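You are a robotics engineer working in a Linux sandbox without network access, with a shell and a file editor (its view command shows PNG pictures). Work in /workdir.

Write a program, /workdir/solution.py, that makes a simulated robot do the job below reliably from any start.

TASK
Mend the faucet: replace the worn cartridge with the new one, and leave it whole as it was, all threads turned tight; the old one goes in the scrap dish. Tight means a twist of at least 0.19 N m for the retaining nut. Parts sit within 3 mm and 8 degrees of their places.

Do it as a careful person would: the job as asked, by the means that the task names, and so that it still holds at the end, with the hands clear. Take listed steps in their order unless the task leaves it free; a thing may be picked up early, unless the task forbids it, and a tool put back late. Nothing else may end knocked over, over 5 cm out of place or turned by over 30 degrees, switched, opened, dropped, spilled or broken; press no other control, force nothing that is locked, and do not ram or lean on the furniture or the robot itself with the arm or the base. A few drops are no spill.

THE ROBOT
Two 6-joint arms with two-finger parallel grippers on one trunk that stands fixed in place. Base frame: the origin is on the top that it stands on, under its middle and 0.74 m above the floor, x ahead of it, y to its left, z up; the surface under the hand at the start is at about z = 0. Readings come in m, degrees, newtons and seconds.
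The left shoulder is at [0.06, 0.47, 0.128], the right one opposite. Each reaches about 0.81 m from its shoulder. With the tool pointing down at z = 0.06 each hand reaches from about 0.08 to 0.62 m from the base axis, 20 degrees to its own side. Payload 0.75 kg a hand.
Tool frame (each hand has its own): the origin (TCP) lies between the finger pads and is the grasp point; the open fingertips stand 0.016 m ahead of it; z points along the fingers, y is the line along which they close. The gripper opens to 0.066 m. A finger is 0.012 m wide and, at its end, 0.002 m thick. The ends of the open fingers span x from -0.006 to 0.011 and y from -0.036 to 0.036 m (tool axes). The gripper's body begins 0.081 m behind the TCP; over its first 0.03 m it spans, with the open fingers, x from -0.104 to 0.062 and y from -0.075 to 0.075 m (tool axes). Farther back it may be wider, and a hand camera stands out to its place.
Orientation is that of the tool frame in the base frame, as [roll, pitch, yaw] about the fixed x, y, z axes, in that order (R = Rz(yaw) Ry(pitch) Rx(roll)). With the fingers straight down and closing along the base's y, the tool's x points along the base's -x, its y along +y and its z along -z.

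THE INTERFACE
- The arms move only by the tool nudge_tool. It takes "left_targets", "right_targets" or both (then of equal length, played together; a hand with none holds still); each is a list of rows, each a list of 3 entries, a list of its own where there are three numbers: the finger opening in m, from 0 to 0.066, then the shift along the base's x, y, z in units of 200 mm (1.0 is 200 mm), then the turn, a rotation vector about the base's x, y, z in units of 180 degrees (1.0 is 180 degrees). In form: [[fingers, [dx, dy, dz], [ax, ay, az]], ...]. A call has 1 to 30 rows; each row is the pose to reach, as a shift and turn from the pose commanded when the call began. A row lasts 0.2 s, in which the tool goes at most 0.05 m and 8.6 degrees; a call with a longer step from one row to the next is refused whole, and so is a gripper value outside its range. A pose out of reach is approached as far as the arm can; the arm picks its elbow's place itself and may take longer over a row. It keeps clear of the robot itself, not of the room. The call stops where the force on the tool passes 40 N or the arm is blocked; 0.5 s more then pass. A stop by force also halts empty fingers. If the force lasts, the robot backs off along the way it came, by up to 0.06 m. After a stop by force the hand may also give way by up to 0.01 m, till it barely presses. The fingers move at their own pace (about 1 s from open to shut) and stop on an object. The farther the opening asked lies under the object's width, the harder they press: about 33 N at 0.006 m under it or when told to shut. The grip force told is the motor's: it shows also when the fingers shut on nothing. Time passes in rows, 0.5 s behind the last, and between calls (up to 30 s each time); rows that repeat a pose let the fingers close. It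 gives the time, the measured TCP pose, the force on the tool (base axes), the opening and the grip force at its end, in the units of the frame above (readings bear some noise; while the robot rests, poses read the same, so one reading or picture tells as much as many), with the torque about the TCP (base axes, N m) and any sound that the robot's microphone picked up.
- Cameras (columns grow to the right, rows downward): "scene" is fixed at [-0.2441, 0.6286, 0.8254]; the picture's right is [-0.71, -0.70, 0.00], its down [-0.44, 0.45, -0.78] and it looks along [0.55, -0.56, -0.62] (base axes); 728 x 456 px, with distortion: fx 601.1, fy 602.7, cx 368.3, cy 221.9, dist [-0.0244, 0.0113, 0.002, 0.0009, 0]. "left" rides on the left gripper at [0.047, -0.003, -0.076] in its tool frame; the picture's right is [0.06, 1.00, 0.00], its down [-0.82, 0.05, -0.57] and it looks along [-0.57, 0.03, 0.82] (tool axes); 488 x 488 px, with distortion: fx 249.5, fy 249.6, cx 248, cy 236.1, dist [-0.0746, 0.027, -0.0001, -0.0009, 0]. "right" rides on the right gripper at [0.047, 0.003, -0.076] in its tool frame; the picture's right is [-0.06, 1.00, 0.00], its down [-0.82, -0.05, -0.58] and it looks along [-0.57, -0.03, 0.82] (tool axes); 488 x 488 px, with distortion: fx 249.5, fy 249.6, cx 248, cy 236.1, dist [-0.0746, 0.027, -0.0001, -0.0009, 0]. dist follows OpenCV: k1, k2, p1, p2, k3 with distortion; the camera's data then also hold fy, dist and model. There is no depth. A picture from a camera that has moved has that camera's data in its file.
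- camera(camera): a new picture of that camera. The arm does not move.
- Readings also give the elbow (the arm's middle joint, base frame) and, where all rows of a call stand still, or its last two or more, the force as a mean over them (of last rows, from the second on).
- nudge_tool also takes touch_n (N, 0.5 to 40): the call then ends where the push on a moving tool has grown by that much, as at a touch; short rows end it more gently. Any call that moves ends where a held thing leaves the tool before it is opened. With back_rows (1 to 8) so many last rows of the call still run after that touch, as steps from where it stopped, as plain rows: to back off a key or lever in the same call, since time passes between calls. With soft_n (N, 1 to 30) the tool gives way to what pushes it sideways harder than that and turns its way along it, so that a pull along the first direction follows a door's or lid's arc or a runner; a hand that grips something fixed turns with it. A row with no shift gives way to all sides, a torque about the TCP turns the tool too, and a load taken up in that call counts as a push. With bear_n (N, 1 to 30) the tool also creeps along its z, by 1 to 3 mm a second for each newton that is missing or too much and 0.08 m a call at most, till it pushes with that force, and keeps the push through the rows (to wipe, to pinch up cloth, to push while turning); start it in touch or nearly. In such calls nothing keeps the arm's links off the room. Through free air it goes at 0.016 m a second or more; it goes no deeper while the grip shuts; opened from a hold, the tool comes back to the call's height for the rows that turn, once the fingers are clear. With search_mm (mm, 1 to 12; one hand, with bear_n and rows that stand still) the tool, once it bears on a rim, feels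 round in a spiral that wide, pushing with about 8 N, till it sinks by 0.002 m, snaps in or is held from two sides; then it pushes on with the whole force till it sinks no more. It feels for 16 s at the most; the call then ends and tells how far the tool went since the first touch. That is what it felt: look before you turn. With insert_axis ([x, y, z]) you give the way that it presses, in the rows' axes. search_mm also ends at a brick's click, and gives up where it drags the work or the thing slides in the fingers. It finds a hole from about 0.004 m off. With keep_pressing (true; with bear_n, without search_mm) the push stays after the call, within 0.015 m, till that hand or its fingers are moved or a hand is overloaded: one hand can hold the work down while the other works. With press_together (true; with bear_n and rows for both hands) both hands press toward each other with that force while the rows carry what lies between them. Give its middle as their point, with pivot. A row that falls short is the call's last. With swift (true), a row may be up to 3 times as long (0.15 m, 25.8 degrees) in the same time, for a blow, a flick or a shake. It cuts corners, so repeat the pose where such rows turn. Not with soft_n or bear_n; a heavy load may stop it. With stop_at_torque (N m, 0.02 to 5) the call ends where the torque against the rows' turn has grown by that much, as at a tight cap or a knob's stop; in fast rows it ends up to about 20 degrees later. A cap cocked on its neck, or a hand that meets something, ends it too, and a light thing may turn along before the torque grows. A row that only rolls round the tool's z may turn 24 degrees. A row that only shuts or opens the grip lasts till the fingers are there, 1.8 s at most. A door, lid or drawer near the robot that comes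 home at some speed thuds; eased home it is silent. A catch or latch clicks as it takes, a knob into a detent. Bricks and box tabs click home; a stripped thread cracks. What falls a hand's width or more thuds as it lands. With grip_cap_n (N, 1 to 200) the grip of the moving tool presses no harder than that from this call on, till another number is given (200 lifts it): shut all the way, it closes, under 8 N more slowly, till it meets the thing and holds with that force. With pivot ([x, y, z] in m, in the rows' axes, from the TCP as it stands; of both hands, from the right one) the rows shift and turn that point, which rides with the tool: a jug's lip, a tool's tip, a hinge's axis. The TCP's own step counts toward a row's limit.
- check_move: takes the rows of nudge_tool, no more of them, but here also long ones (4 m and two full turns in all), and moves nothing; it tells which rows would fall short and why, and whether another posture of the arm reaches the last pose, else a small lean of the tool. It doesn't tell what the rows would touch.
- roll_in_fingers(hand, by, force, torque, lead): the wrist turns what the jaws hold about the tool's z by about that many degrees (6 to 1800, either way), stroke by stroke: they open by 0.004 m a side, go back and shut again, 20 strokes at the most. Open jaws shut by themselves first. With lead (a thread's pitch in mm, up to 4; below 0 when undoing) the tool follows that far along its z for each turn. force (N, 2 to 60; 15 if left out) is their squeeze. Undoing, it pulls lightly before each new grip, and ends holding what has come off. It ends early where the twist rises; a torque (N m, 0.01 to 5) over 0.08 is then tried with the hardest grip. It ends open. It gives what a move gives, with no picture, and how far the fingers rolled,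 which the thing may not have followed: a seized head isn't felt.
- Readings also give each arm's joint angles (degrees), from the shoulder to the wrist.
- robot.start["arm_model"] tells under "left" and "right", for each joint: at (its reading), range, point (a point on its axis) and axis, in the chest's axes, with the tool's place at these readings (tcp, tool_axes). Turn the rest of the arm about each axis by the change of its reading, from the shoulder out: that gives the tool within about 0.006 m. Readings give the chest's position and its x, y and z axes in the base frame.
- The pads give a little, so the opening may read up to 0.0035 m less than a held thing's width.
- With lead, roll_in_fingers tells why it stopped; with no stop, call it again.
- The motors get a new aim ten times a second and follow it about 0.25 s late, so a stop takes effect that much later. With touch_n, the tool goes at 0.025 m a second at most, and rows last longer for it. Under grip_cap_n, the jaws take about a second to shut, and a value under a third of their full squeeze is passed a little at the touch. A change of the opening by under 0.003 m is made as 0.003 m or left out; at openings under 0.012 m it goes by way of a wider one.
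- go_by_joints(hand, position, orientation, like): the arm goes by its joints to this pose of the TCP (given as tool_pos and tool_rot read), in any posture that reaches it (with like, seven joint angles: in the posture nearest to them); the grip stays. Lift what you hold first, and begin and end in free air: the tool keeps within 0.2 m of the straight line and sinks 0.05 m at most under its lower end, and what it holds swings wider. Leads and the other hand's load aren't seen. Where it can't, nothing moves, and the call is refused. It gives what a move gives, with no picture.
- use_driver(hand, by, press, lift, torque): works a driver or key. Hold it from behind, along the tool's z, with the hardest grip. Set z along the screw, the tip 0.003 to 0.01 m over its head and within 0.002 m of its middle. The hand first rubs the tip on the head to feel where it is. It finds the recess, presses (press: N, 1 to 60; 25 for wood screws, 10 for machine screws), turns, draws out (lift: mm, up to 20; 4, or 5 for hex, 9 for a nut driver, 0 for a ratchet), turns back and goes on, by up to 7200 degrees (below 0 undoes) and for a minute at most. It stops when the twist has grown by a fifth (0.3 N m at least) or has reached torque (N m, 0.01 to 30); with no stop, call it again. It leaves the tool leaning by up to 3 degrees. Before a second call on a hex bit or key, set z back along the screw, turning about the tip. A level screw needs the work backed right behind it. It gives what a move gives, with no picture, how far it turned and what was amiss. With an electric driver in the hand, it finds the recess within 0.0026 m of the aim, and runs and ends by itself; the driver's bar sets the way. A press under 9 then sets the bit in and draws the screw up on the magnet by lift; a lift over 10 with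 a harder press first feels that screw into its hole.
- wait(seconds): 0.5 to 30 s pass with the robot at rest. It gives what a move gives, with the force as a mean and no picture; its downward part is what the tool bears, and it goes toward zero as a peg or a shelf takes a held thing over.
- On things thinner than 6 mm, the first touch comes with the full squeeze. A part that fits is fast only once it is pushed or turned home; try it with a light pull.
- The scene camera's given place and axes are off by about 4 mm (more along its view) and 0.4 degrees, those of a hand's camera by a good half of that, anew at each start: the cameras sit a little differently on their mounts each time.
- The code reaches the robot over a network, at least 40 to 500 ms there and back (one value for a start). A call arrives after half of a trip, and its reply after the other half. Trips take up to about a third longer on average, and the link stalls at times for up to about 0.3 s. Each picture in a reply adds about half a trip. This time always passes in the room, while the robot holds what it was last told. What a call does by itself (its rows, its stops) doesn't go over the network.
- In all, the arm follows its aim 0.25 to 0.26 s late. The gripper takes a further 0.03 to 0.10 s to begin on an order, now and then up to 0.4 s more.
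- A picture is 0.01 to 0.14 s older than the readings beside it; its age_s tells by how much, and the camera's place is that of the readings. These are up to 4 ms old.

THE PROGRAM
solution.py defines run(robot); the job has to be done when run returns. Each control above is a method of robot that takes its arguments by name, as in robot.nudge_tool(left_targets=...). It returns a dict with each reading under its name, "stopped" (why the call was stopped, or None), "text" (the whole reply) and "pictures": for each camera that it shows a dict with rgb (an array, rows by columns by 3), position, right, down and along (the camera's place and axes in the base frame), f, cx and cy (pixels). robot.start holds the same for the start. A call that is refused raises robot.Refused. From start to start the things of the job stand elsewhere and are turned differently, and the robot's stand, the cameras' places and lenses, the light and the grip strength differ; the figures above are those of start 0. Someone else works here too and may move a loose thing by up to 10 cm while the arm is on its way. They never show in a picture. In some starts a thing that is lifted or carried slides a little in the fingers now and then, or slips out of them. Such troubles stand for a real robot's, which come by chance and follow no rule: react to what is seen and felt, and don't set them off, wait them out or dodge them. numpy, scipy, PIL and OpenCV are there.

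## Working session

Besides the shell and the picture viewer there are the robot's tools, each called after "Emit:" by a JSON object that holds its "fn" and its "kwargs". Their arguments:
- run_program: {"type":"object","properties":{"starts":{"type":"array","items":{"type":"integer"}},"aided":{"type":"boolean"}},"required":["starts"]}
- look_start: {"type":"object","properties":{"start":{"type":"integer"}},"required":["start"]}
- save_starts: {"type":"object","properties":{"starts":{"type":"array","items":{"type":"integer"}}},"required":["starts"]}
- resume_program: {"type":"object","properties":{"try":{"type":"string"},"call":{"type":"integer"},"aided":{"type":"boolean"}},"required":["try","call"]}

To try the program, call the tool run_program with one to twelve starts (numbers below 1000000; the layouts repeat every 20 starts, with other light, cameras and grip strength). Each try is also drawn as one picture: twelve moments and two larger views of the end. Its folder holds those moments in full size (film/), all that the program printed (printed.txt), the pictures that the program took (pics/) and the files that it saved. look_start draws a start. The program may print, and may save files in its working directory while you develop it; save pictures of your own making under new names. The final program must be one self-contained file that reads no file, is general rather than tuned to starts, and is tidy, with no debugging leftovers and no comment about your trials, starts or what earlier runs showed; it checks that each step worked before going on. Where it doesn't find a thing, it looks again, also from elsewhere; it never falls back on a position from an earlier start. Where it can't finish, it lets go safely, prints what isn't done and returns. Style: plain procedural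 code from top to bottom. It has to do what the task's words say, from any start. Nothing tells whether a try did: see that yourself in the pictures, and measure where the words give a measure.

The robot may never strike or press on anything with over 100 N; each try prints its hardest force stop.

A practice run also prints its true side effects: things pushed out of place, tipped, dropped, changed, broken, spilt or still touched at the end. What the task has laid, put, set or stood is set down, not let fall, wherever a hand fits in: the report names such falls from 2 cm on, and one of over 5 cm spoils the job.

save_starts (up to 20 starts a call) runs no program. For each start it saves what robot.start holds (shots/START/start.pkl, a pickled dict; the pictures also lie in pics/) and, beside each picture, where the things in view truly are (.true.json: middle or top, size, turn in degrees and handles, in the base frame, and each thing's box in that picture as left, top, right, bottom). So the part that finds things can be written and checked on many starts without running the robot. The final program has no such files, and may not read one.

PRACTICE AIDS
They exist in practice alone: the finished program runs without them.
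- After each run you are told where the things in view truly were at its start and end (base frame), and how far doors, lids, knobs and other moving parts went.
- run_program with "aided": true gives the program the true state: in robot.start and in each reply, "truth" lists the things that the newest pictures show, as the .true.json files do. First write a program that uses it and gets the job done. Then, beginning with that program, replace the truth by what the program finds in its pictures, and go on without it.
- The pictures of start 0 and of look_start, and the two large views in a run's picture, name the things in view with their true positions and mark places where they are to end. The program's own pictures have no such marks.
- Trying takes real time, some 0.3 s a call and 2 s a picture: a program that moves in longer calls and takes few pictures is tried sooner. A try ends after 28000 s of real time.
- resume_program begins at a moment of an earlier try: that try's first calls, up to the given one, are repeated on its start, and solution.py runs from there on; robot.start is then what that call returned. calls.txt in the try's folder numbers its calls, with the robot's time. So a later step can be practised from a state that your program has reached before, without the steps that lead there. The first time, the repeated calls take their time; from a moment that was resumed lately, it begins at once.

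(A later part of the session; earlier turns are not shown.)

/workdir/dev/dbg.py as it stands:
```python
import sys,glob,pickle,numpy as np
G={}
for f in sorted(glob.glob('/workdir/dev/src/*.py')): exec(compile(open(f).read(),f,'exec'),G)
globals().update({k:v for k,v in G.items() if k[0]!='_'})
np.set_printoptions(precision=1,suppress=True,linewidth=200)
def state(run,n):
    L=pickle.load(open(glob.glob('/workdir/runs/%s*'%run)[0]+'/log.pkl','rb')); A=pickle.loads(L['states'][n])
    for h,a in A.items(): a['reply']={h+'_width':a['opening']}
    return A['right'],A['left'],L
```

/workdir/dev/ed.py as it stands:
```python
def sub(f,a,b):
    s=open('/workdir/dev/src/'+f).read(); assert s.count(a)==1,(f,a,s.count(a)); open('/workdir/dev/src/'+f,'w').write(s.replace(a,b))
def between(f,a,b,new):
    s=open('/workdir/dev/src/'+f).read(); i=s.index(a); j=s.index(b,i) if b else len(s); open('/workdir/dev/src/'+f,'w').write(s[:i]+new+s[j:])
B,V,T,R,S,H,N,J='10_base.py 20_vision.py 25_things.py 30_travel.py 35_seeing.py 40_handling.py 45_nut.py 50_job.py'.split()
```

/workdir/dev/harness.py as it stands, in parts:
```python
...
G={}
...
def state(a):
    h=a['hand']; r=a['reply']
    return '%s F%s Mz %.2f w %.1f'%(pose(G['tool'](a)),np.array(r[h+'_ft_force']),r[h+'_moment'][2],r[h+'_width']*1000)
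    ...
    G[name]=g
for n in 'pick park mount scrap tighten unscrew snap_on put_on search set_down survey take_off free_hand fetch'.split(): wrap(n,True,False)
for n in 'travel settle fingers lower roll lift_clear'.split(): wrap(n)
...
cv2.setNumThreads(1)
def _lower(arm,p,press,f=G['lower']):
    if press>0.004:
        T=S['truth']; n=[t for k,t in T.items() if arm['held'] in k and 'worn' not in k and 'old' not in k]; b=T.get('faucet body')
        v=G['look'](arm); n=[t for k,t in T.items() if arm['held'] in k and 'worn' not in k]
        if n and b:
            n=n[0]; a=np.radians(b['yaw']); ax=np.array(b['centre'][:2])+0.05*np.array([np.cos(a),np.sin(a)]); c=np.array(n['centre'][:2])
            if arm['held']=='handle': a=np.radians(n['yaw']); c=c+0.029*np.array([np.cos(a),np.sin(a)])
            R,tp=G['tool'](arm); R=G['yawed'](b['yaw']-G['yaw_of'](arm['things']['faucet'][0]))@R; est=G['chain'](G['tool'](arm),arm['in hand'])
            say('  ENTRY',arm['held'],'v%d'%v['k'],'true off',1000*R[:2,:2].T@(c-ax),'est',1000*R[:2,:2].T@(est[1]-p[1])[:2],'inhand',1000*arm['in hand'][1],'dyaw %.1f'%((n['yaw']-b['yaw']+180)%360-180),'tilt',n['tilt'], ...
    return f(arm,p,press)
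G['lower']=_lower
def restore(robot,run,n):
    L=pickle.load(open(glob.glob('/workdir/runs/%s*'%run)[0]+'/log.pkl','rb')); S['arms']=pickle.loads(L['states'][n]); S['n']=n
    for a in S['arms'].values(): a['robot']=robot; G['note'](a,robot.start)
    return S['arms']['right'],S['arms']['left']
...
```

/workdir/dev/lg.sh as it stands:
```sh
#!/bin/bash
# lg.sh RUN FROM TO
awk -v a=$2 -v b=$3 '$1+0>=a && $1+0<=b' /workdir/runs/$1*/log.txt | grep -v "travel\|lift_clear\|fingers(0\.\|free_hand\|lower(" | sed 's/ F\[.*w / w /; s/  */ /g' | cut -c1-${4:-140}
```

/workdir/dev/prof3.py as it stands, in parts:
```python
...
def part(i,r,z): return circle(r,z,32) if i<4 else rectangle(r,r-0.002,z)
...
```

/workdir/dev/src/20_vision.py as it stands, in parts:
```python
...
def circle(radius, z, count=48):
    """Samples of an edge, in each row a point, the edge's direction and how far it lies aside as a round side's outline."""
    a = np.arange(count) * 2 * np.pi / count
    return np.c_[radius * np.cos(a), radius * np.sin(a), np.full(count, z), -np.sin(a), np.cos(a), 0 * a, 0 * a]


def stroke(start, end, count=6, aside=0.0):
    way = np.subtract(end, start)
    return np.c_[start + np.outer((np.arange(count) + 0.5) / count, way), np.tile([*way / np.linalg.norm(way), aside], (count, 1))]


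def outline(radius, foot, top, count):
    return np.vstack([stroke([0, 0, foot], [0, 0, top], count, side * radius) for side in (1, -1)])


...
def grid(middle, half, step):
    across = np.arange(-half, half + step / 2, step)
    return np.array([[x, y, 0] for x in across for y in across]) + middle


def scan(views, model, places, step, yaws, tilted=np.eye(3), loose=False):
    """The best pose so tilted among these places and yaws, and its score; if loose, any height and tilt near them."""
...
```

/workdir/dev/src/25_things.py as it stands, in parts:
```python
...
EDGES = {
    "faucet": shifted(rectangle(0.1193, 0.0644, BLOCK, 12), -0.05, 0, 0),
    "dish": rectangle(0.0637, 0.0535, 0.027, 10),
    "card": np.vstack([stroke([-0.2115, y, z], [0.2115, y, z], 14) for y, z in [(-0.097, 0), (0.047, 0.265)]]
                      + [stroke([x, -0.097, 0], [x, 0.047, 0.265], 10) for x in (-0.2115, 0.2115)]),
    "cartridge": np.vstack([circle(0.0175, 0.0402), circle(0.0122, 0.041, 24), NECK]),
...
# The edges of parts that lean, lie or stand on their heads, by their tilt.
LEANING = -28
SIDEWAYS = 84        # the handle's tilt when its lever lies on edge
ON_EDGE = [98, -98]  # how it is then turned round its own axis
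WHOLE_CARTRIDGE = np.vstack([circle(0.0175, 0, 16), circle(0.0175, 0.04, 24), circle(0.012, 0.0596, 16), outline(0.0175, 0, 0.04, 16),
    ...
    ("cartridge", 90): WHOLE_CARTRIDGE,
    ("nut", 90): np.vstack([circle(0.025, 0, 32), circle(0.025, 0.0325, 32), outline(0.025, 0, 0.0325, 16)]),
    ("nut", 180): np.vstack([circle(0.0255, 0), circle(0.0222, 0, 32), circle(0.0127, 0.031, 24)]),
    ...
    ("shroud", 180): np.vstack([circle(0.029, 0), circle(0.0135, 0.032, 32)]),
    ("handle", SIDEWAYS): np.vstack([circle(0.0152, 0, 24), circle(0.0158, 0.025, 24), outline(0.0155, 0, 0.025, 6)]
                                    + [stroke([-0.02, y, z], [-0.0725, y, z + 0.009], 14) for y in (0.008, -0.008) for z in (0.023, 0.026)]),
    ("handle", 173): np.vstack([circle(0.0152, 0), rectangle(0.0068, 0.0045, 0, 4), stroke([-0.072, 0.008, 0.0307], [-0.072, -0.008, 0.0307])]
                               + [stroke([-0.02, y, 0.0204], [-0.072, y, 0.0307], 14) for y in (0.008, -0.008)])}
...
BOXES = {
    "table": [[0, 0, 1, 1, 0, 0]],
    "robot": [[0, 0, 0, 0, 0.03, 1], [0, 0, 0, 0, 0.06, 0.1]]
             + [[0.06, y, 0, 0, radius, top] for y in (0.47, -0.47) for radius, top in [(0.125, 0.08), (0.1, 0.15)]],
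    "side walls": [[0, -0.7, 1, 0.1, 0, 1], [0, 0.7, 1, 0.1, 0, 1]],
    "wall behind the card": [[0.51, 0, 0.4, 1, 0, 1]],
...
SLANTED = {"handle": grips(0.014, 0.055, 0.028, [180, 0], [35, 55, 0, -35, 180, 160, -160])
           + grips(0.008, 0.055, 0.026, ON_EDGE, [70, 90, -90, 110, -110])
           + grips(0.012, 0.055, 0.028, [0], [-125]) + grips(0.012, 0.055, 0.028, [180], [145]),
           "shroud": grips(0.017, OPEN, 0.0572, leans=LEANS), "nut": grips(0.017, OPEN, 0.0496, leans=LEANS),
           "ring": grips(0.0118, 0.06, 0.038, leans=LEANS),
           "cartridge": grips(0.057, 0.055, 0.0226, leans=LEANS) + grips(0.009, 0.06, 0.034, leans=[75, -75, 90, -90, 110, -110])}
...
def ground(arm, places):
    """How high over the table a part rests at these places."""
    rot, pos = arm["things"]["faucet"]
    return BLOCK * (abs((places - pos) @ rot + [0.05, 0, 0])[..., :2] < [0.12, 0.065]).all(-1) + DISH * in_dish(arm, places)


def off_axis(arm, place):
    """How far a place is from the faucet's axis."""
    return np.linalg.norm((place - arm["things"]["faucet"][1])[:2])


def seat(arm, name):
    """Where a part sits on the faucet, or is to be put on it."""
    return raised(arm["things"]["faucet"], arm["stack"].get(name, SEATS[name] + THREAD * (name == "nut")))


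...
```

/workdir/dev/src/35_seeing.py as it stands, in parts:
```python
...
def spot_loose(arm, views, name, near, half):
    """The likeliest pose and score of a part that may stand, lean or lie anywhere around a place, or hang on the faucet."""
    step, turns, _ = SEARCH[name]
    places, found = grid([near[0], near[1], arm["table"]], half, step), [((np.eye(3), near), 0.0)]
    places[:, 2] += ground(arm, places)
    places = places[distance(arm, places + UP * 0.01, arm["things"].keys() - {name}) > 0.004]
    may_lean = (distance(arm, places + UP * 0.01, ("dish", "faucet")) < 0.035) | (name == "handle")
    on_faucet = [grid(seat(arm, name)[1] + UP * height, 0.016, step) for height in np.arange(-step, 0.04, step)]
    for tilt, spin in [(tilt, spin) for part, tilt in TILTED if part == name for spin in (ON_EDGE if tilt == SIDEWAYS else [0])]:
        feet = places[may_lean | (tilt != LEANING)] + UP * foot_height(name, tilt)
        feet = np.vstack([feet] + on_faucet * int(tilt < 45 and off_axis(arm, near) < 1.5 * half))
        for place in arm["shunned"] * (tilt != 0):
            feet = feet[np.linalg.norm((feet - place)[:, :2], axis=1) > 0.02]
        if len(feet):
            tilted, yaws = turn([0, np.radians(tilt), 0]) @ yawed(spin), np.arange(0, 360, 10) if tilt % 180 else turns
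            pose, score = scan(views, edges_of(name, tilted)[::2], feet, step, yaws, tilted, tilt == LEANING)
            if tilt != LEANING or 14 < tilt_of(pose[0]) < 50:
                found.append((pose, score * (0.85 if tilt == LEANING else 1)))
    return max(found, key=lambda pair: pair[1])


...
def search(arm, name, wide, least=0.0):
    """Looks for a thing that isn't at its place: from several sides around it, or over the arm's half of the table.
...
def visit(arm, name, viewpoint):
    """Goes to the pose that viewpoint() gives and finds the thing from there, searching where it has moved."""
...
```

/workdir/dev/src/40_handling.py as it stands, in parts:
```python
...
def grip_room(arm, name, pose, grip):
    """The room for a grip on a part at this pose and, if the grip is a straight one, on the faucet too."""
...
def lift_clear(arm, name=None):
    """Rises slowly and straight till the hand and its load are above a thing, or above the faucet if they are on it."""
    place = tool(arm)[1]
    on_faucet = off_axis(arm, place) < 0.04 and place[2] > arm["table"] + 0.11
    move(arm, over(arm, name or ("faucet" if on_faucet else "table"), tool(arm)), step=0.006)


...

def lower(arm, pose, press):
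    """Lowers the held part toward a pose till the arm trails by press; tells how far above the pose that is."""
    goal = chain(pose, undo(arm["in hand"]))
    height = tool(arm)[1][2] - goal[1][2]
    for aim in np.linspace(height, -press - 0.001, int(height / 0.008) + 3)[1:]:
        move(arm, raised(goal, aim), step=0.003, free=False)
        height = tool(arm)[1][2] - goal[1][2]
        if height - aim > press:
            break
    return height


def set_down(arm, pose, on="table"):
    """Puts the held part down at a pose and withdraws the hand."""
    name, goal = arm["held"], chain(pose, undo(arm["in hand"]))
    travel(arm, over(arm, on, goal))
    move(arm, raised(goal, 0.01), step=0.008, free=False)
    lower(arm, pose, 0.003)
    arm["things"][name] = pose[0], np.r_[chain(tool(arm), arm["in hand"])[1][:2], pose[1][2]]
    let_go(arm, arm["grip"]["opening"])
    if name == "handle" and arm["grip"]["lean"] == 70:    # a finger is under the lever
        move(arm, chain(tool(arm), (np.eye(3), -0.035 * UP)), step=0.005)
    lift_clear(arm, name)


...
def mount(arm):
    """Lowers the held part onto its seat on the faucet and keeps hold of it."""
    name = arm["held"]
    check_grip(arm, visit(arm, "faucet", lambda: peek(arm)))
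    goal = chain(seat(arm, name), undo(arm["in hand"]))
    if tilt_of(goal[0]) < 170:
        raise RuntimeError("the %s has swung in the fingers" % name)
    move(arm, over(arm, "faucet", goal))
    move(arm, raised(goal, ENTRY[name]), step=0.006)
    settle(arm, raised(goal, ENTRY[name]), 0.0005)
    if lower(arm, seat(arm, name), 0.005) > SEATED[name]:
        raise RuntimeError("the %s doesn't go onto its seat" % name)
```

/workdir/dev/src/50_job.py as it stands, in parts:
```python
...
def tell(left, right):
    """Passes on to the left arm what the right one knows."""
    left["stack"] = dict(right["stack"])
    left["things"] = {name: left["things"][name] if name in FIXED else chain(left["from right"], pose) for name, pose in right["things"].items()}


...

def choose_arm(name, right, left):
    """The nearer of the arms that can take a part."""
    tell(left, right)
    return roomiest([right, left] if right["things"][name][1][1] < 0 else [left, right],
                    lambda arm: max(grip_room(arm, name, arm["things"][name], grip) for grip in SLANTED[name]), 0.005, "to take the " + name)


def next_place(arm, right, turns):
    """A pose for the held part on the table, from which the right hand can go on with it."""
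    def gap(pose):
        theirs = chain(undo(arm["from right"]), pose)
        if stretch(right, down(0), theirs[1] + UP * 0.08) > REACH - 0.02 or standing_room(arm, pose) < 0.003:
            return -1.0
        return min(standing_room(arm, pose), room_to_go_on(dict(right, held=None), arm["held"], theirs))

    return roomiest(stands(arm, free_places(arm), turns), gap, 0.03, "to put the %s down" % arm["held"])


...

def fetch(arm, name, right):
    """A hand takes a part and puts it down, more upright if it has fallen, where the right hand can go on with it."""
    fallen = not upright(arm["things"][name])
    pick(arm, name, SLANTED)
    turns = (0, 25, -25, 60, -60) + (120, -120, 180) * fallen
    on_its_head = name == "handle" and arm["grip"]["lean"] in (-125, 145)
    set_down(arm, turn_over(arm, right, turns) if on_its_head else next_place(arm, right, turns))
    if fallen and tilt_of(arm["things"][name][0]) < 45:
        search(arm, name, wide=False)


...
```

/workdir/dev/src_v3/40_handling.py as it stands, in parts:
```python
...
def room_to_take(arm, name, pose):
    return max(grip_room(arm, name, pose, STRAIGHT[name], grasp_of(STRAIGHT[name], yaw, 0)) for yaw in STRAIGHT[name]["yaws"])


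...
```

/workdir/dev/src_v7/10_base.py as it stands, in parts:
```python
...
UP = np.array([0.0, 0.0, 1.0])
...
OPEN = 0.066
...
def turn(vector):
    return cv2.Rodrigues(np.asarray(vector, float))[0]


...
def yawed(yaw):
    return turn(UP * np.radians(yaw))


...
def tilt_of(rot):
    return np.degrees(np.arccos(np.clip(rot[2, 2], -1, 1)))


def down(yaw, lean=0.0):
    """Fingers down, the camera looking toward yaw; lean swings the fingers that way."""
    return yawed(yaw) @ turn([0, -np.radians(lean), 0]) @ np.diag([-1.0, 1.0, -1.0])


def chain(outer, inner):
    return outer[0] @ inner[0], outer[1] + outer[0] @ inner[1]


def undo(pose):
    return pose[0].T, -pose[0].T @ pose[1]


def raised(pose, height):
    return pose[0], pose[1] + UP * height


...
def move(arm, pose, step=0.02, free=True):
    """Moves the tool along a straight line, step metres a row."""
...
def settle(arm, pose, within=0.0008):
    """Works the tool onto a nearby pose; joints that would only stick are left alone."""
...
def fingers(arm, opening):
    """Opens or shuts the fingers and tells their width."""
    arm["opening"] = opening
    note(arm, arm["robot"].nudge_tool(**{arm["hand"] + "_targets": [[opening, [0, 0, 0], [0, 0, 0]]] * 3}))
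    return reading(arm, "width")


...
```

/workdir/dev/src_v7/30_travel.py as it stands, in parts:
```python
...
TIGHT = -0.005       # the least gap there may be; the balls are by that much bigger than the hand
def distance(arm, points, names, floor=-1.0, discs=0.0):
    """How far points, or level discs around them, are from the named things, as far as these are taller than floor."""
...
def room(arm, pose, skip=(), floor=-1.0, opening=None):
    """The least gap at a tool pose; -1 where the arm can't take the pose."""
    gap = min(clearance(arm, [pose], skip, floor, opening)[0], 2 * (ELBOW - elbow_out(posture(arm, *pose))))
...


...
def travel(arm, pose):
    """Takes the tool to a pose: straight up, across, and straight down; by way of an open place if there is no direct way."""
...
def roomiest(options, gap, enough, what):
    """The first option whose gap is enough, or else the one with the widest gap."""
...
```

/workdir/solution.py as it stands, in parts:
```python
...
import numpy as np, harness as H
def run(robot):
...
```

View /workdir/v/a.png

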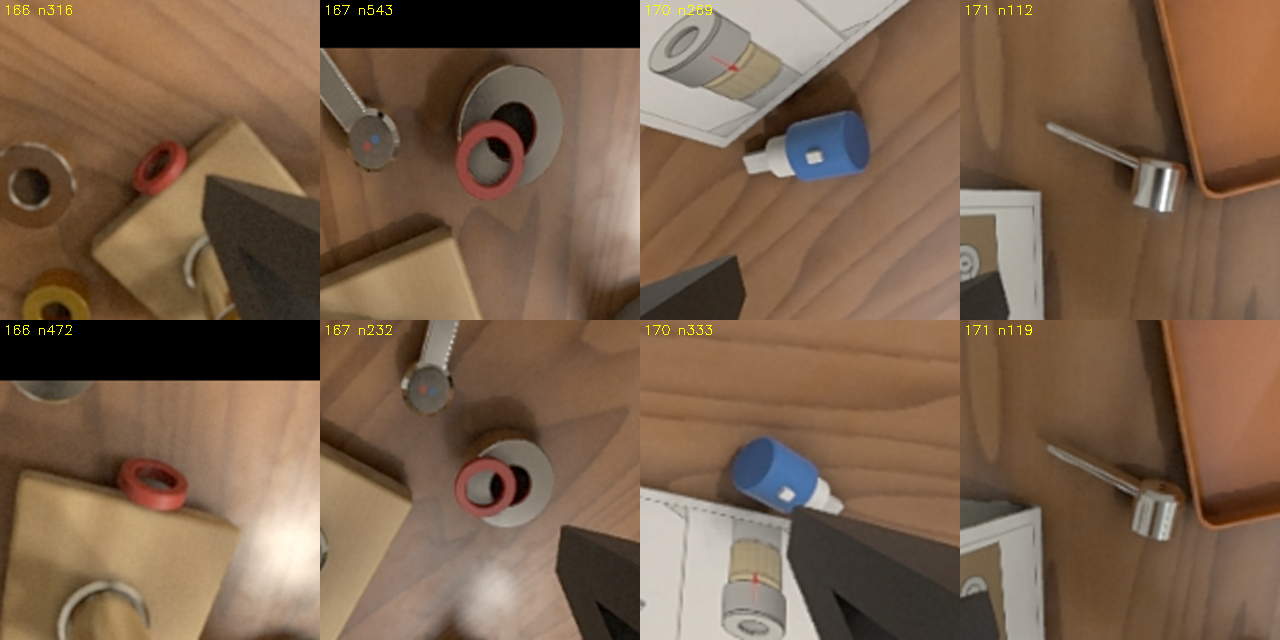

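```bash
cd /workdir/dev; for r in 056_start166 056_start167 056_start170 056_start171 049_start155 049_start158; do echo == $r; grep -n "!!" ../runs/$r/log.txt | cut -c1-70 | head -4; done; ./lg.sh 056_start171 70 125 130 | grep -v "fit#"; ./lg.sh 056_start170 255 275 130 | grep -v "fit#"
```

```text
== 056_start166
38:  61  !! Mishap: the handle slipped in the fingers.
301: 312  !! Mishap: the ring slipped in the fingers.
478: 423  !! Mishap: there is no room to take the ring.
657: 537  !! Mishap: the ring isn't found.
== 056_start167
164: 171  !! Mishap: the ring slipped in the fingers.
249: 226  !! Mishap: there is no room to take the ring.
384: 311  !! Mishap: there is no room to take the ring.
513: 391  !! Mishap: there is no room to take the ring.
== 056_start170
164: 165  !! Mishap: the ring slipped in the fingers.
265: 265  !! Mishap: the cartridge slipped in the fingers.
276: 278  !! Mishap: there is no room to take the cartridge.
286: 288  !! Mishap: there is no room to take the cartridge.
== 056_start171
40:  60  !! Mishap: the handle slipped in the fingers.
59:  77  !! Mishap: the handle isn't between the fingers.
71:  89  !! Mishap: there is no room to take the handle.
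183: 112  !! Mishap: there is no room to take the handle.
== 049_start155
132: 163  !! Mishap: the ring slipped in the fingers.
223: 270  !! Mishap: the cartridge slipped in the fingers.
234: 281  !! Mishap: there is no room to take the cartridge.
244: 291  !! Mishap: there is no room to take the cartridge.
== 049_start158
29:  56  !! Mishap: the handle slipped in the fingers.
213: 165  !! Mishap: there is no room to take the handle.
396: 278  !! Mishap: the handle isn't found.
573: 384  !! Mishap: the handle isn't found.
 71 scan#19 v[25, 26, 27] 57 0.35 [ 283. -102.2 32.5] y-117.0 t[0. 0.] 6.8s
 71 scan#20 v[25, 26, 27] 57 0.36 [ 263.1 -214.8 15.2] y-51.8 t[-19.2 20.3] 7.2s
 71 scan#21 v[25, 26, 27] 36 0.57 [ 130.4 -113.7 15.9] y128.2 t[45.3 34.6] 6.2s
 71 scan#22 v[25, 26, 27] 36 0.56 [ 201.8 -195.2 15.9] y-45.2 t[39.8 40.7] 5.8s
 71 scan#23 v[25, 26, 27] 49 0.39 [ 340.1 -296.2 31.5] y11.9 t[-6.8 -1.4] 4.6s
 71 fetch(handle) right
 71 pick(handle) right
 74 SIGHT handle 1 True 0.44
 77 SIGHT handle 2 False 0.24
 77 !! Mishap: the handle isn't between the fingers.
 81 search(handle) right
 89 scan#26 v[31, 32, 33] 57 0.36 [164.8 30.7 32.5] y119.5 t[0. 0.] 7.6s
 89 scan#27 v[31, 32, 33] 57 0.39 [163.9 49.7 9.6] y132.6 t[ 24.4 -12.1] 5.7s
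 89 scan#28 v[31, 32, 33] 36 0.61 [ 79.7 -57.5 15.9] y128.8 t[44.9 35.1] 5.1s
 89 scan#29 v[31, 32, 33] 36 0.59 [ 151. -138.6 15.9] y-45.4 t[40. 40.6] 5.3s
 89 scan#30 v[31, 32, 33] 49 0.33 [165.9 32. 62. ] y134.2 t[ 4.9 -5. ] 4.3s
 89 !! Mishap: there is no room to take the handle.
 92 search(handle) right
 112 scan#31 v[35, 41, 42] 57 0.02 [ 6.4 -587.5 2. ] y-171.0 t[0. 0.] 1.0s
 112 scan#32 v[35, 41, 42] 57 0.04 [ 4.4 -588.8 9.3] y-155.2 t[27. 7.6] 0.5s
 112 scan#33 v[35, 41, 42] 36 0.08 [ -2.4 -582.9 15.9] y170.0 t[10.7 56. ] 0.5s
 112 scan#34 v[35, 41, 42] 36 0.05 [ -3.8 -582.6 15.9] y-131.0 t[ 43.5 -36.8] 0.6s
 112 scan#35 v[35, 41, 42] 49 0.04 [ -8.1 -588.4 31.5] y-150.0 t[6. 3.5] 0.4s
 112 scan#36 v[41, 42, 35] 57 0.15 [ 51.5 -271.7 2. ] y99.7 t[0. 0.] 1.9s
 112 scan#37 v[41, 42, 35] 57 0.17 [ 44.2 -275.8 9.4] y-140.5 t[18.8 15.1] 1.0s
 112 scan#38 v[41, 42, 35] 36 0.32 [ 34.2 -296.2 15.9] y-149.8 t[-27.9 49.7] 1.1s
 112 scan#39 v[41, 42, 35] 36 0.29 [ 57.6 -280. 15.9] y37.9 t[-35.7 44.4] 1.0s
 112 scan#40 v[41, 42, 35] 49 0.20 [ 52.2 -273.3 31.5] y92.1 t[ 0.3 -7. ] 0.8s
 112 scan#41 v[41, 42, 40] 57 0.20 [ 30.7 -124.6 2. ] y149.8 t[0. 0.] 1.9s
 112 scan#42 v[41, 42, 40] 57 0.26 [ 29.3 -124.5 12.7] y150.8 t[ 19.4 -10.3] 2.1s
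 112 scan#43 v[41, 42, 40] 36 0.37 [ 29.7 -118. 15.9] y-12.3 t[-13. -55.5] 1.8s
 112 scan#44 v[41, 42, 40] 36 0.37 [ -79.2 -191.4 15.9] y10.8 t[-11.5 55.8] 2.2s
 112 scan#45 v[41, 42, 40] 49 0.23 [ -92. -185.6 31.5] y-167.9 t[6.8 1.5] 2.3s
 112 scan#46 v[40, 41, 39] 57 0.27 [-51.6 -38.9 2. ] y176.9 t[0. 0.] 1.7s
 112 scan#47 v[40, 41, 39] 57 0.48 [ 55.4 -62. 3.5] y-82.2 t[-19.5 36.9] 0.9s
 112 scan#48 v[40, 41, 39] 36 0.47 [ 57.7 -30.7 15.9] y123.5 t[48. 30.8] 0.7s
 112 scan#49 v[40, 41, 39] 36 0.44 [ 11.1 -71.8 15.9] y-104.9 t[ 55.3 -13.8] 0.7s
 112 scan#50 v[40, 41, 39] 49 0.30 [-50.6 -40.8 31.5] y-147.0 t[5.9 3.8] 0.5s
 112 scan#51 v[40, 41, 39] 57 0.20 [16.4 64. 2. ] y116.1 t[0. 0.] 1.3s
 112 scan#52 v[40, 41, 39] 57 0.21 [ 0.8 152.3 6.3] y138.7 t[ 17.3 -17.6] 1.1s
 112 scan#53 v[40, 41, 39] 36 0.45 [ -0.2 136.5 15.9] y111.2 t[53.4 19.8] 1.2s
 112 scan#54 v[40, 41, 39] 36 0.40 [-12.1 160.1 15.9] y-59.9 t[48.9 29.3] 1.1s
 112 scan#55 v[40, 41, 39] 49 0.25 [-21.2 71. 31.5] y143.3 t[ 5.6 -4.2] 1.0s
 112 scan#56 v[35, 42, 36] 57 0.15 [ 192.3 -445.3 2. ] y-84.6 t[0. 0.] 0.7s
 112 scan#57 v[35, 42, 36] 57 0.55 [ 195.8 -441.4 5.3] y-49.5 t[-50.3 -0.1] 0.5s
 112 scan#58 v[35, 42, 36] 36 0.28 [ 203.4 -426. 15.9] y-56.8 t[-48.2 -30.5] 0.5s
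 112 scan#59 v[35, 42, 36] 36 0.41 [ 224.6 -428.1 15.9] y-65.6 t[51.5 24.3] 0.5s
 112 scan#60 v[35, 42, 36] 49 0.19 [ 193.8 -447.8 31.5] y-81.5 t[-1. 6.9] 0.4s
 112 scan#61 v[35, 42, 36] 57 0.28 [ 206.5 -343.8 2. ] y-159.0 t[0. 0.] 1.2s
 112 scan#62 v[35, 42, 36] 57 0.43 [ 220.7 -343.1 2.1] y-151.2 t[22.4 9. ] 1.0s
 112 scan#63 v[35, 42, 36] 36 0.59 [ 199.5 -348.5 15.9] y100.8 t[56.1 9.8] 1.0s
 112 scan#64 v[35, 42, 36] 36 0.57 [ 216. -307.7 15.9] y-151.5 t[ 28. -49.7] 0.9s
 112 scan#65 v[35, 42, 36] 49 0.29 [ 206.3 -341.5 31.5] y-158.6 t[6.5 2.5] 0.9s
 112 scan#66 v[41, 42, 39] 57 0.29 [ 215.9 -195.1 2. ] y-58.0 t[0. 0.] 1.9s
 112 scan#67 v[41, 42, 39] 57 0.25 [ 153.1 -125.4 12.6] y120.8 t[ 13.2 -26.8] 1.4s
 112 scan#68 v[41, 42, 39] 36 0.46 [ 131.1 -112.5 15.9] y121.7 t[48.9 29.2] 2.0s
 112 scan#69 v[41, 42, 39] 36 0.54 [ 208.9 -202.4 15.9] y-40.1 t[36.1 44.1] 1.4s
 112 scan#70 v[41, 42, 39] 49 0.27 [ 208.6 -188.8 31.5] y-57.0 t[-3.8 5.9] 1.0s
 112 scan#71 v[40, 39, 41] 57 0.29 [121.1 -87.9 2. ] y-55.3 t[0. 0.] 1.2s
 112 scan#72 v[40, 39, 41] 57 0.31 [170.2 25.8 33. ] y138.4 t[ 25.5 -12.3] 1.1s
 112 scan#73 v[40, 39, 41] 36 0.47 [ 57.7 -30.7 15.9] y123.5 t[48. 30.8] 1.1s
 112 scan#74 v[40, 39, 41] 36 0.49 [111.1 -93.3 15.9] y-42.9 t[38.2 42.3] 0.9s
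 112 scan#75 v[40, 39, 41] 49 0.30 [209.8 47.1 31.5] y-100.3 t[1.2 6.9] 0.8s
 112 scan#76 v[40, 39, 41] 57 0.25 [191. 64.2 2. ] y125.8 t[0. 0.] 1.3s
 112 scan#77 v[40, 39, 41] 57 0.28 [155.1 76.8 13.5] y130.2 t[ 18.9 -25.9] 1.1s
 112 scan#78 v[40, 39, 41] 36 0.41 [80.7 76.4 15.9] y-68.4 t[-53.3 -20.2] 1.0s
 112 scan#79 v[40, 39, 41] 36 0.49 [195.4 71.2 15.9] y145.7 t[-31.4 -47.6] 1.0s
 112 scan#80 v[40, 39, 41] 49 0.30 [162.7 66.6 31.5] y128.7 t[ 4.4 -5.4] 0.8s
 112 scan#81 v[35, 36, 37] 57 0.30 [ 268. -430.5 6. ] y-162.9 t[0. 0.] 1.3s
 112 scan#82 v[35, 36, 37] 57 0.45 [ 283.3 -428. 4.5] y95.2 t[ 5.4 -40.5] 1.1s
 112 scan#83 v[35, 36, 37] 36 0.52 [ 287.3 -462.5 15.9] y-171.1 t[-8. 56.4] 1.4s
 112 scan#84 v[35, 36, 37] 36 0.55 [ 236.9 -445.9 15.9] y-59.4 t[48.6 29.8] 1.6s
 112 scan#85 v[35, 36, 37] 49 0.36 [ 343.2 -433.1 31.5] y6.9 t[-6.9 -0.8] 1.6s
 112 scan#86 v[35, 42, 36] 57 0.46 [ 343.7 -295.2 2. ] y165.3 t[0. 0.] 2.4s
 112 scan#87 v[35, 42, 36] 57 0.54 [ 334.4 -288.6 1. ] y155.8 t[ 32.5 -15.9] 2.2s
 112 scan#88 v[35, 42, 36] 36 0.55 [ 303.1 -329.8 19.9] y108.9 t[54.2 17.6] 2.7s
 112 scan#89 v[35, 42, 36] 36 0.61 [ 340.6 -294.3 15.9] y118.5 t[-49.7 -27.9] 2.7s
 112 scan#90 v[35, 42, 36] 49 0.53 [ 341.7 -296.9 31.5] y14.4 t[-6.8 -1.7] 2.2s
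 112 scan#91 v[36, 42, 37] 57 0.28 [ 259. -200.1 2. ] y-137.6 t[0. 0.] 2.8s
 112 scan#92 v[36, 42, 37] 57 0.38 [253. -94.9 202.8] y-89.8 t[-0.3 25.5] 2.0s
 112 scan#93 v[36, 42, 37] 36 0.52 [ 379.9 -105.2 15.9] y87.4 t[56.9 -3.4] 1.3s
 112 scan#94 v[36, 42, 37] 36 0.47 [ 381.5 -259.7 15.9] y-88.6 t[56.9 2.2] 1.3s
 112 scan#95 v[36, 42, 37] 49 0.34 [ 258.4 -200.3 31.5] y-138.9 t[5.3 4.6] 1.0s
 112 scan#96 v[41, 39, 40] 57 0.29 [256.9 -9.2 2. ] y-42.2 t[0. 0.] 2.2s
 112 scan#97 v[41, 39, 40] 57 0.39 [ 370. -108.8 13.6] y119.6 t[ 32.8 -19.2] 1.9s
 112 scan#98 v[41, 39, 40] 36 0.43 [312.3 -60.4 15.9] y-60.1 t[-49.8 -27.7] 1.2s
 112 scan#99 v[41, 39, 40] 36 0.47 [263.1 -0.4 15.9] y139.1 t[-36.7 -43.6] 2.2s
 112 scan#100 v[41, 39, 40] 49 0.26 [238.9 13.3 31.5] y-89.8 t[-0. 7.] 2.2s
 112 scan#101 v[40, 39, 41] 57 0.23 [304.3 125. 2. ] y108.6 t[0. 0.] 3.6s
 112 scan#102 v[40, 39, 41] 57 0.44 [263.1 104.9 6.2] y-143.9 t[20.6 34.1] 2.8s
 112 scan#103 v[40, 39, 41] 36 0.49 [358.9 189.6 15.9] y-100.7 t[-55.8 11.4] 2.9s
 112 scan#104 v[40, 39, 41] 36 0.45 [312.2 196.7 15.9] y-89.9 t[57. 0.9] 3.1s
 112 scan#105 v[40, 39, 41] 49 0.30 [277.2 131.4 31.5] y101.1 t[ 1.3 -6.9] 2.6s
 112 scan#106 v[35, 36, 37] 57 0.22 [ 425.5 -531. 2. ] y-84.3 t[0. 0.] 2.4s
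 112 scan#107 v[35, 36, 37] 57 0.28 [ 411.9 -500.8 2.1] y-144.8 t[29.8 16.4] 1.8s
 112 scan#108 v[35, 36, 37] 36 0.38 [ 403.7 -466.6 15.9] y100.0 t[56.3 9. ] 2.1s
 112 scan#109 v[35, 36, 37] 36 0.41 [ 427.7 -564.1 15.9] y-72.2 t[54. 18.2] 1.3s
 112 scan#110 v[35, 36, 37] 49 0.24 [ 444.8 -488.9 31.5] y105.9 t[ 1.9 -6.7] 1.1s
 112 scan#111 v[36, 35, 37] 57 0.29 [ 414.9 -312.4 2. ] y-11.3 t[0. 0.] 1.5s
 112 scan#112 v[36, 35, 37] 57 0.53 [ 383.9 -270.7 12.9] y-103.1 t[38. 20.5] 1.1s
 112 scan#113 v[36, 35, 37] 36 0.59 [ 430.3 -302.8 15.9] y-99.9 t[-56. 10.7] 1.6s
 112 scan#114 v[36, 35, 37] 36 0.54 [ 388.6 -273.3 15.9] y-81.2 t[56.2 9.6] 2.2s
 112 scan#115 v[36, 35, 37] 49 0.30 [ 380. -406.3 31.5] y21.8 t[-6.5 -2.6] 2.2s
 112 scan#116 v[37, 36, 38] 57 0.23 [ 385.5 -113. 2. ] y94.7 t[0. 0.] 1.3s
 112 scan#117 v[37, 36, 38] 57 0.45 [ 381.8 -156.2 4.4] y105.1 t[ 25. -17.6] 0.9s
 112 scan#118 v[37, 36, 38] 36 0.51 [ 379.4 -192.1 15.9] y91.9 t[57. 1.] 0.6s
 112 scan#119 v[37, 36, 38] 36 0.55 [ 387.5 -268. 15.9] y-81.3 t[56.2 9.4] 0.6s
 112 scan#120 v[37, 36, 38] 49 0.41 [ 406.1 -224.1 31.5] y-86.8 t[-0.4 7. ] 0.3s
 112 scan#121 v[38, 37, 36] 57 0.28 [383.8 -93. 2. ] y94.7 t[0. 0.] 0.3s
 112 scan#122 v[38, 37, 36] 57 0.38 [402.6 -82.4 -1.8] y99.5 t[ 16. -21.5] 0.3s
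 112 scan#123 v[38, 37, 36] 36 0.53 [375.4 -54.1 15.9] y87.8 t[56.9 -3. ] 0.3s
 112 scan#124 v[38, 37, 36] 36 0.54 [411.1 -83.5 15.9] y112.7 t[-52.2 -22.8] 0.3s
 112 scan#125 v[38, 37, 36] 49 0.35 [404.1 -88.5 31.5] y87.8 t[-0.3 -7. ] 0.4s
 112 scan#126 v[38, 40, 39] 57 0.31 [394.8 63.1 2. ] y-167.1 t[0. 0.] 0.7s
 112 scan#127 v[38, 40, 39] 57 0.37 [387.8 74.5 5.2] y105.1 t[ 16.6 -24.3] 0.7s
 112 scan#128 v[38, 40, 39] 36 0.55 [536. 163.2 15.9] y-148.3 t[-29.2 48.9] 0.8s
 112 scan#129 v[38, 40, 39] 36 0.53 [531.8 190.1 15.9] y-139.6 t[ 37.6 -42.8] 0.7s
 112 scan#130 v[38, 40, 39] 49 0.29 [390.7 65. 31.5] y90.6 t[ 0.1 -7. ] 0.6s
 112 !! Mishap: there is no room to take the handle.
 115 search(handle) right
 123 scan#131 v[44, 45, 46] 57 0.48 [ 344. -294.9 2. ] y162.2 t[0. 0.] 8.2s
 123 scan#132 v[44, 45, 46] 57 0.44 [ 245.3 -109.1 194.5] y-98.1 t[-1.6 23.9] 10.4s
 123 scan#133 v[44, 45, 46] 36 0.64 [ 377.5 -391.6 15.9] y-76.7 t[-55.6 -12.3] 11.3s
 123 scan#134 v[44, 45, 46] 36 0.70 [ 340.6 -294.1 15.9] y118.5 t[-49.7 -27.9] 12.4s
 123 scan#135 v[44, 45, 46] 49 0.51 [ 341.3 -296.3 31.5] y164.0 t[ 6.7 -1.9] 8.8s
 124 search(handle) left
 255 SIGHT cartridge 2 True 0.92
 260 settle([344.4 -5.5 79.3] y-37.7 t[0. 0.]) -> [345. -4.9 76.6] y-37.4 t[ 0.2 -0.1] w 40.0
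 261 fingers(0) -> 0.007 [344.5 -4.6 76.5] y-37.5 t[0.1 0. ] w 7.0
 263 H new cartridge below TCP 35.0 tilt 1 z 0.028 w 7.0 
 263 mount() right
 263 T new cartridge [0.379, 0.085, 0.017] -26.0 102 [-0.012, 0.046]
 265 STOP injected slip of the cartridge
 265 !! Mishap: the cartridge slipped in the fingers.
 268 MISS 12.6
 268 search(cartridge) right
```

```bash
cd /workdir/dev; export OMP_NUM_THREADS=1; cat > t23.py <<'E'
from dbg import *
import cv2
def load(run,ks):
    L=pickle.load(open(glob.glob('/workdir/runs/%s*'%run)[0]+'/log.pkl','rb'))
    return [dict(L['views'][k],rgb=cv2.imdecode(L['views'][k]['jpg'],1)) for k in ks],L['arms']['right']
def M(lever,out,ridge,tip,n=24):
    m=[circle(0.0152,0,n),circle(0.0158,0.025,n),outline(0.0155,0,0.025,out)]+[stroke([-0.02,y,z],[-0.0725,y,z+0.009],lever) for y in (0.008,-0.008) for z in (0.023,0.026)]
    if ridge: m+=[outline(0.009,0,0.025,ridge)]
    if tip: m+=[stroke([-0.074,y,0.032],[-0.074,y,0.036],tip) for y in (0.008,-0.008)]
    return np.vstack(m)
var={'old':M(14,6,0,0),'a':M(10,12,0,0),'b':M(10,8,8,0),'c':M(10,8,6,6),'d':M(8,8,8,8),'e':M(12,10,0,10)}
cases=[('056_start171',[44,45,46],(340.6,-294.1),118.5,-98),('056_start171',[35,42,36],(340.6,-294.1),118.5,-98),('056_start171',[31,32,33],None,0,0),('055_start164',[1,2,3],(155.8,-166.6),-145.9,98),('055_start164',[18,19,20],None,0,0)]
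for run,ks,true,_,s0 in cases[int(sys.argv[1])::2]:
    V,A=load(run,ks); c=np.array([0.28,-0.2,A['table']+0.014]); pl=grid(c,0.2,0.004); row=[]
    for k,m in var.items():
        t=f=0
        for s in (98,-98):
            R=turn([0,np.radians(84),0])@yawed(s); e=m[m[:,:2]@R[2,:2]>-0.008][::2]
            far=pl if true is None else pl[np.linalg.norm(pl[:,:2]-np.array(true)/1000,axis=1)>0.03]
            f=max(f,scan(V,e,far,0.004,np.arange(0,360,10),R)[1])
            if true and s==s0: t=scan(V,e,grid(np.r_[np.array(true)/1000,c[2]],0.012,0.004),0.004,np.arange(0,360,10),R)[1]
        row.append('%s %.2f/%.2f'%(k,t,f))
    print(run[-3:],ks,' | '.join(row),flush=True)
E
python t23.py 0 & python t23.py 1; wait
```

```text
171 [44, 45, 46] old 0.73/0.64 | a 0.66/0.60 | b 0.66/0.49 | c 0.54/0.45 | d 0.52/0.43 | e 0.68/0.49
171 [35, 42, 36] old 0.66/0.57 | a 0.62/0.54 | b 0.61/0.45 | c 0.61/0.40 | d 0.58/0.46 | e 0.62/0.46
171 [31, 32, 33] old 0.00/0.60 | a 0.00/0.47 | b 0.00/0.42 | c 0.00/0.39 | d 0.00/0.38 | e 0.00/0.45
164 [1, 2, 3] old 0.66/0.54 | a 0.62/0.46 | b 0.66/0.41 | c 0.61/0.37 | d 0.60/0.39 | e 0.59/0.42
164 [18, 19, 20] old 0.00/0.53 | a 0.00/0.45 | b 0.00/0.39 | c 0.00/0.40 | d 0.00/0.41 | e 0.00/0.40
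```

```bash
cd /workdir/dev; cat > e3.py <<'E'
from ed import *
between(T,'''    ("handle", SIDEWAYS):''','''    ("handle", 173):''','''    ("handle", SIDEWAYS): np.vstack([circle(0.0152, 0, 24), circle(0.0158, 0.025, 24), outline(0.0155, 0, 0.025, 8), outline(0.009, 0, 0.025, 8)]
                                    + [stroke([-0.02, y, z], [-0.0725, y, z + 0.009], 10) for y in (0.008, -0.008) for z in (0.023, 0.026)]),
''')
sub(T,'''LEANING = -28
''','''LEANING = -28
STEEP = 78           # the ring's tilt when it stands against something
''')
sub(T,'''    ("nut", 90):''','''    ("ring", STEEP): np.vstack([EDGES["ring"], circle(0.0194, 0)]),
    ("nut", 90):''')
sub(S,'''    on_faucet = [grid(seat(arm, name)[1] + UP * height, 0.016, step) for height in np.arange(-step, 0.04, step)]
''','''    perches = [grid(arm["things"][other][1] + UP * 0.033, 0.024, step) for other in {"nut", "shroud"} & arm["things"].keys() - {name}]
    perches += [grid(seat(arm, name)[1] + UP * height, 0.016, step) for height in np.arange(-step, 0.04, step)]
    perches = [perch for perch in perches if tuple(abs(perch[0] - near)[:2] < 1.5 * half) == (True, True)]
'''.replace('tuple(abs(perch[0] - near)[:2] < 1.5 * half) == (True, True)','np.linalg.norm((perch.mean(0) - near)[:2]) < 1.5 * half'))
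sub(S,'''[feet] + on_faucet * int(tilt < 45 and off_axis(arm, near) < 1.5 * half))''','''[feet] + perches * (tilt < 45))''')
sub(S,'''tilted, tilt == LEANING)''','''tilted, tilt in (LEANING, STEEP))''')
sub(S,'''anywhere around a place, or hang on the faucet."""''','''anywhere around a place, or be caught on the faucet or another part."""''')
sub(H,'''def lower(arm, pose, press):
    """Lowers the held part toward a pose till the arm trails by press; tells how far above the pose that is."""
    goal = chain(pose, undo(arm["in hand"]))
''','''def lower(arm, goal, press):
    """Lowers the tool toward a pose till the arm trails by press; tells how far above the pose that is."""
''')
sub(H,'''    lower(arm, pose, 0.003)''','''    lower(arm, goal, 0.003)''')
sub(H,'''lower(arm, seat(arm, name), 0.005)''','''lower(arm, goal, 0.005)''')
between(J,'''def choose_arm(''','''def next_place(''','''def room_to_take(arm, name):
    return max(grip_room(arm, name, arm["things"][name], grip) for grip in SLANTED[name])


def choose_arm(name, right, left):
    """The arm that is nearer to a part, unless it lacks the room to take it and the other one doesn't."""
    tell(left, right)
    return max([right, left] if right["things"][name][1][1] < 0 else [left, right], key=lambda arm: np.clip(room_to_take(arm, name), TIGHT, 0.005))


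def raking(arm, name):
    """The tool's poses with the fingertips behind a part's top, over its top, and drawn away from what hems the part in."""
    (rot, pos), (radius, height) = arm["things"][name], BOXES[name][0][4:]
    middle, lying, strokes = pos + rot[:, 2] * height / 2, abs(rot[2, 2]) < 0.7, []
    top, others = middle + UP * ((radius if lying else height / 2) - 0.007), arm["things"].keys() - {name, "table"}
    for yaw in sorted(range(0, 360, 15), key=lambda yaw: -distance(arm, middle + np.outer([0.015, 0.04], yawed(yaw)[:, 0]), others).sum())[:5]:
        way, side = yawed(yaw).T[:2]
        tips = [top - way * (0.013 if lying else 0.005), top, middle + 0.04 * way]
        for hand in [turn(side * lean) @ down(yaw + by) for lean in (0, 0.3, 0.6) for by in (90, -90)]:
            strokes.append([(hand, tip - 0.016 * hand[:, 2]) for tip in tips])
    return roomiest(strokes, lambda poses: min(room(arm, pose, [name], ground(arm, pos)) for pose in poses[1:]), 0.005, "to get at the " + name)


def rake(arm, name):
    """Draws a part that no grip can get at into the open with the shut fingers."""
    fingers(arm, 0)
    visit(arm, name, lambda: raised(raking(arm, name)[0], 0.04))
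    behind, _, end = raking(arm, name)
    travel(arm, raised(behind, 0.04))
    move(arm, raised(behind, 0.02), step=0.006)
    settle(arm, raised(behind, 0.02))
    lower(arm, behind, 0.003)
    move(arm, end, step=0.003, free=False)
    lift_clear(arm, name)
    fingers(arm, OPEN)
    search(arm, name, wide=False)


''')
sub(J,'''            fetch(arm, name, right)
''','''            if room_to_take(arm, name) > TIGHT:
                fetch(arm, name, right)
            else:
                rake(arm, name)
''')
s=open('harness.py').read()
s=s.replace("def _lower(arm,p,press,f=G['lower']):\n    if press>0.004:\n","def _lower(arm,goal,press,f=G['lower']):\n    if press>0.004:\n        p=G['seat'](arm,arm['held'])\n").replace("    return f(arm,p,press)","    return f(arm,goal,press)").replace("free_hand fetch'","free_hand fetch rake'")
open('harness.py','w').write(s)
E
PYTHONPATH=. python e3.py; export OMP_NUM_THREADS=1; cat > t24.py <<'E'
from dbg import *
import cv2,re
for run,name,n in [('056_start166','ring',312),('056_start167','ring',171),('056_start170','cartridge',265),('056_start171','handle',112),('049_start155','cartridge',270),('049_start158','handle',56)][int(sys.argv[1])::2]:
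    line=[l for l in open(glob.glob('/workdir/runs/%s*'%run)[0]+'/log.txt') if 'scan#' in l and int(l.split()[0])>n and re.search(r'\] (\d+) ',l).group(1)!='34'][0]
    ks=eval(re.search(r'v(\[.*?\])',line).group(1)); m=int(line.split()[0]); R,Lf,L=state(run,m)
    V=[dict(L['views'][k],rgb=cv2.imdecode(L['views'][k]['jpg'],1)) for k in ks]
    t=[t for k,t in L['views'][-1]['truth'].items() if name in k and 'worn' not in k][0]
    R['things'][name]=(np.eye(3),np.array(t['centre'])); f=G['scan']; sc=[]
    def g(*a): r=f(*a); sc.append('%.2f'%r[1]); return r
    G['scan']=g; p,s=spot_loose(R,V,name,np.array(t['centre'])+[0.05,0.05,0],0.2); G['scan']=f
    R['things'][name]=p; R['stack'].pop(name,None); R['held']=None; a=choose_arm(name,R,Lf); r=room_to_take(a,name)
    print(run,m,sc,'%.2f'%s,p[1]*1000,'tilt %.0f'%tilt_of(p[0]),'true',t['centre'],t['tilt'],a['hand'],'room %.1f'%(1000*r),flush=True)
    a['opening']=0; a['reply']={a['hand']+'_width':0}
    try: k=raking(a,name); print('   rake',k[0][1]*1000,k[2][1]*1000,'lean %.0f'%(180-tilt_of(k[0][0])),[round(1000*room(a,q,[name],0),1) for q in k])
    except Exception as e: print('   ',e)
E
python t24.py 0 > o0.txt 2>&1 & python t24.py 1 > o1.txt 2>&1; wait; cat o0.txt o1.txt
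```

```text
056_start166 323 ['0.60', '0.69', '0.96'] 0.96 [ 172.  -159.6   15.9] tilt 75 true [0.123, -0.155, 0.019] 108 right room -1000.0
   rake [ 178.8 -150.    45.2] [ 141.3 -187.4   32.2] lean 17 [np.float64(-1.5), np.float64(-0.0), np.float64(6.6)]
056_start170 278 ['0.30', '0.50', '0.60'] 0.60 [367.4  44.3  17.7] tilt 90 true [0.379, 0.085, 0.017] 102 left room -1000.0
   rake [382.5  68.5  46.1] [329.5  68.5  32.1] lean 0 [-1000.0, np.float64(6.2), np.float64(29.7)]
049_start155 281 ['0.32', '0.42', '0.59'] 0.59 [81.4 -2.2 15. ] tilt 90 true [0.059, -0.04, 0.018] 90 right room -1000.0
    there is no room to get at the cartridge
056_start167 182 ['1.10', '1.14', '0.76'] 1.10 [ 151.5 -145.5   31.8] tilt 0 true [0.156, -0.146, 0.038] 0 right room 4.2
   rake [ 147.1 -148.    48.8] [ 186.1 -125.5   51.8] lean 0 [np.float64(-1.0), np.float64(-1.0), np.float64(17.3)]
056_start171 123 ['0.48', '0.44', '0.44', '0.66', '0.51'] 0.66 [ 343.2 -284.5   15.9] tilt 84 true [0.368, -0.31, 0.012] 84 right room -2.5
   rake [ 333.9 -296.2   41.7] [ 385.1 -309.9   32.7] lean 17 [np.float64(-4.5), np.float64(1.6), np.float64(12.1)]
049_start158 67 ['0.43', '0.40', '0.41', '0.43', '0.43'] 0.43 [ 182.7 -310.5    3.3] tilt 0 true [0.169, -0.395, 0.035] 90 right room 3.7
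   rake [ 186.6 -311.5   37.5] [ 230.1 -323.2   30.5] lean 34 [np.float64(0.0), np.float64(3.7), np.float64(6.5)]
```

```bash
cd /workdir/dev; cat > stub_resume.py <<'E'
import sys,re; sys.path.insert(0,'/workdir/dev')
import numpy as np, harness as H
G=H.G
def run(robot):
    for line in open('/workdir/dev/cases.txt'):
        r,n,name,step=line.split()
        if abs(float(open('/workdir/runs/%s/calls.txt'%r).readlines()[int(n)-1].split()[1])-robot.start['clock'])<0.06: break
    else: raise SystemExit('no case')
    right,left=H.restore(robot,r,int(n))
    def job(spy):
        for a in (right,left): a['robot']=spy
        if right['held']: right['things'][name]=(np.eye(3),np.r_[G['tool'](right)[1][:2],right['table']]); right['held']=None
        G['search'](right,name,False)
        G['attempt'](G[step],name,right,left)
    H.run(robot,job)
E
cp stub_resume.py ../solution.py; for x in "056_start166 312" "056_start167 171" "056_start170 265" "056_start171 60" "049_start155 270"; do set -- $x; awk -v n=$2 -v r=$1 '$1>=n && /search\(/ {print r,$0; exit}' ../runs/$1/log.txt; done
```

```text
056_start166  315  search(ring) right
056_start167  174  search(ring) right
056_start170  268  search(cartridge) right
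056_start171   63  search(handle) right
049_start155  273  search(cartridge) right
```

```bash
cd /workdir/dev; cat > cases.txt <<'E'
056_start166 315 ring take_off
056_start167 174 ring take_off
056_start170 268 cartridge put_on
056_start171 63 handle take_off
049_start155 273 cartridge put_on
E
```

```text
(no output)
```

Emit:
{"fn": "resume_program", "kwargs": {"try": "056_start166", "call": 315, "aided": true}}

```text
start 166: the program ran to its end; ended at 1613 s after 397 calls; force stops 0; side effects: none; picture: runs/057_start166/film.png
truly, at the start (base frame, m): faucet body middle [0.164, -0.033, 0.065], turned -105.0 degrees; new cartridge middle [0.307, 0.22, 0.042], turned -75.0 degrees; chrome shroud middle [0.151, -0.081, 0.143], turned -105.0 degrees; faucet handle middle [0.158, -0.053, 0.189], turned -105.0 degrees; worn cartridge middle [0.151, -0.081, 0.147], turned -105.0 degrees; scrap dish top [0.312, -0.345, 0.004], turned -109.0 degrees; scrap dish middle [0.312, -0.345, 0.014], turned -109.0 degrees; faucet leaflet middle [0.552, -0.025, 0.133], turned -87.0 degrees
truly, at the end (base frame, m): faucet body middle [0.164, -0.033, 0.065], turned -105.0 degrees; new cartridge middle [0.307, 0.22, 0.042], turned -75.0 degrees; pressure ring middle [0.123, -0.155, 0.019], turned 110.0 degrees; chrome shroud middle [0.174, -0.223, 0.017], turned -116.0 degrees; retaining nut middle [0.254, -0.161, 0.017], turned -165.0 degrees; faucet handle middle [0.358, -0.158, 0.019], turned -135.0 degrees; worn cartridge middle [0.15, -0.081, 0.147], turned -104.0 degrees; scrap dish top [0.314, -0.345, 0.004], turned -110.0 degrees; scrap dish middle [0.314, -0.345, 0.014], turned -110.0 degrees; faucet leaflet middle [0.575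, -0.027, 0.133], turned -93.0 degrees
Mishap: there is no room to take the ring.
Mishap: the right hand finds no free way.
Mishap: there is no room to get at the ring.
Mishap: there is no room to take the ring.
Mishap: there is no room to take the ring.
Mishap: there is no room to get at the ring.
FAILED RuntimeError('the tries with the ring keep failing')
calls 712 real 567 s
```

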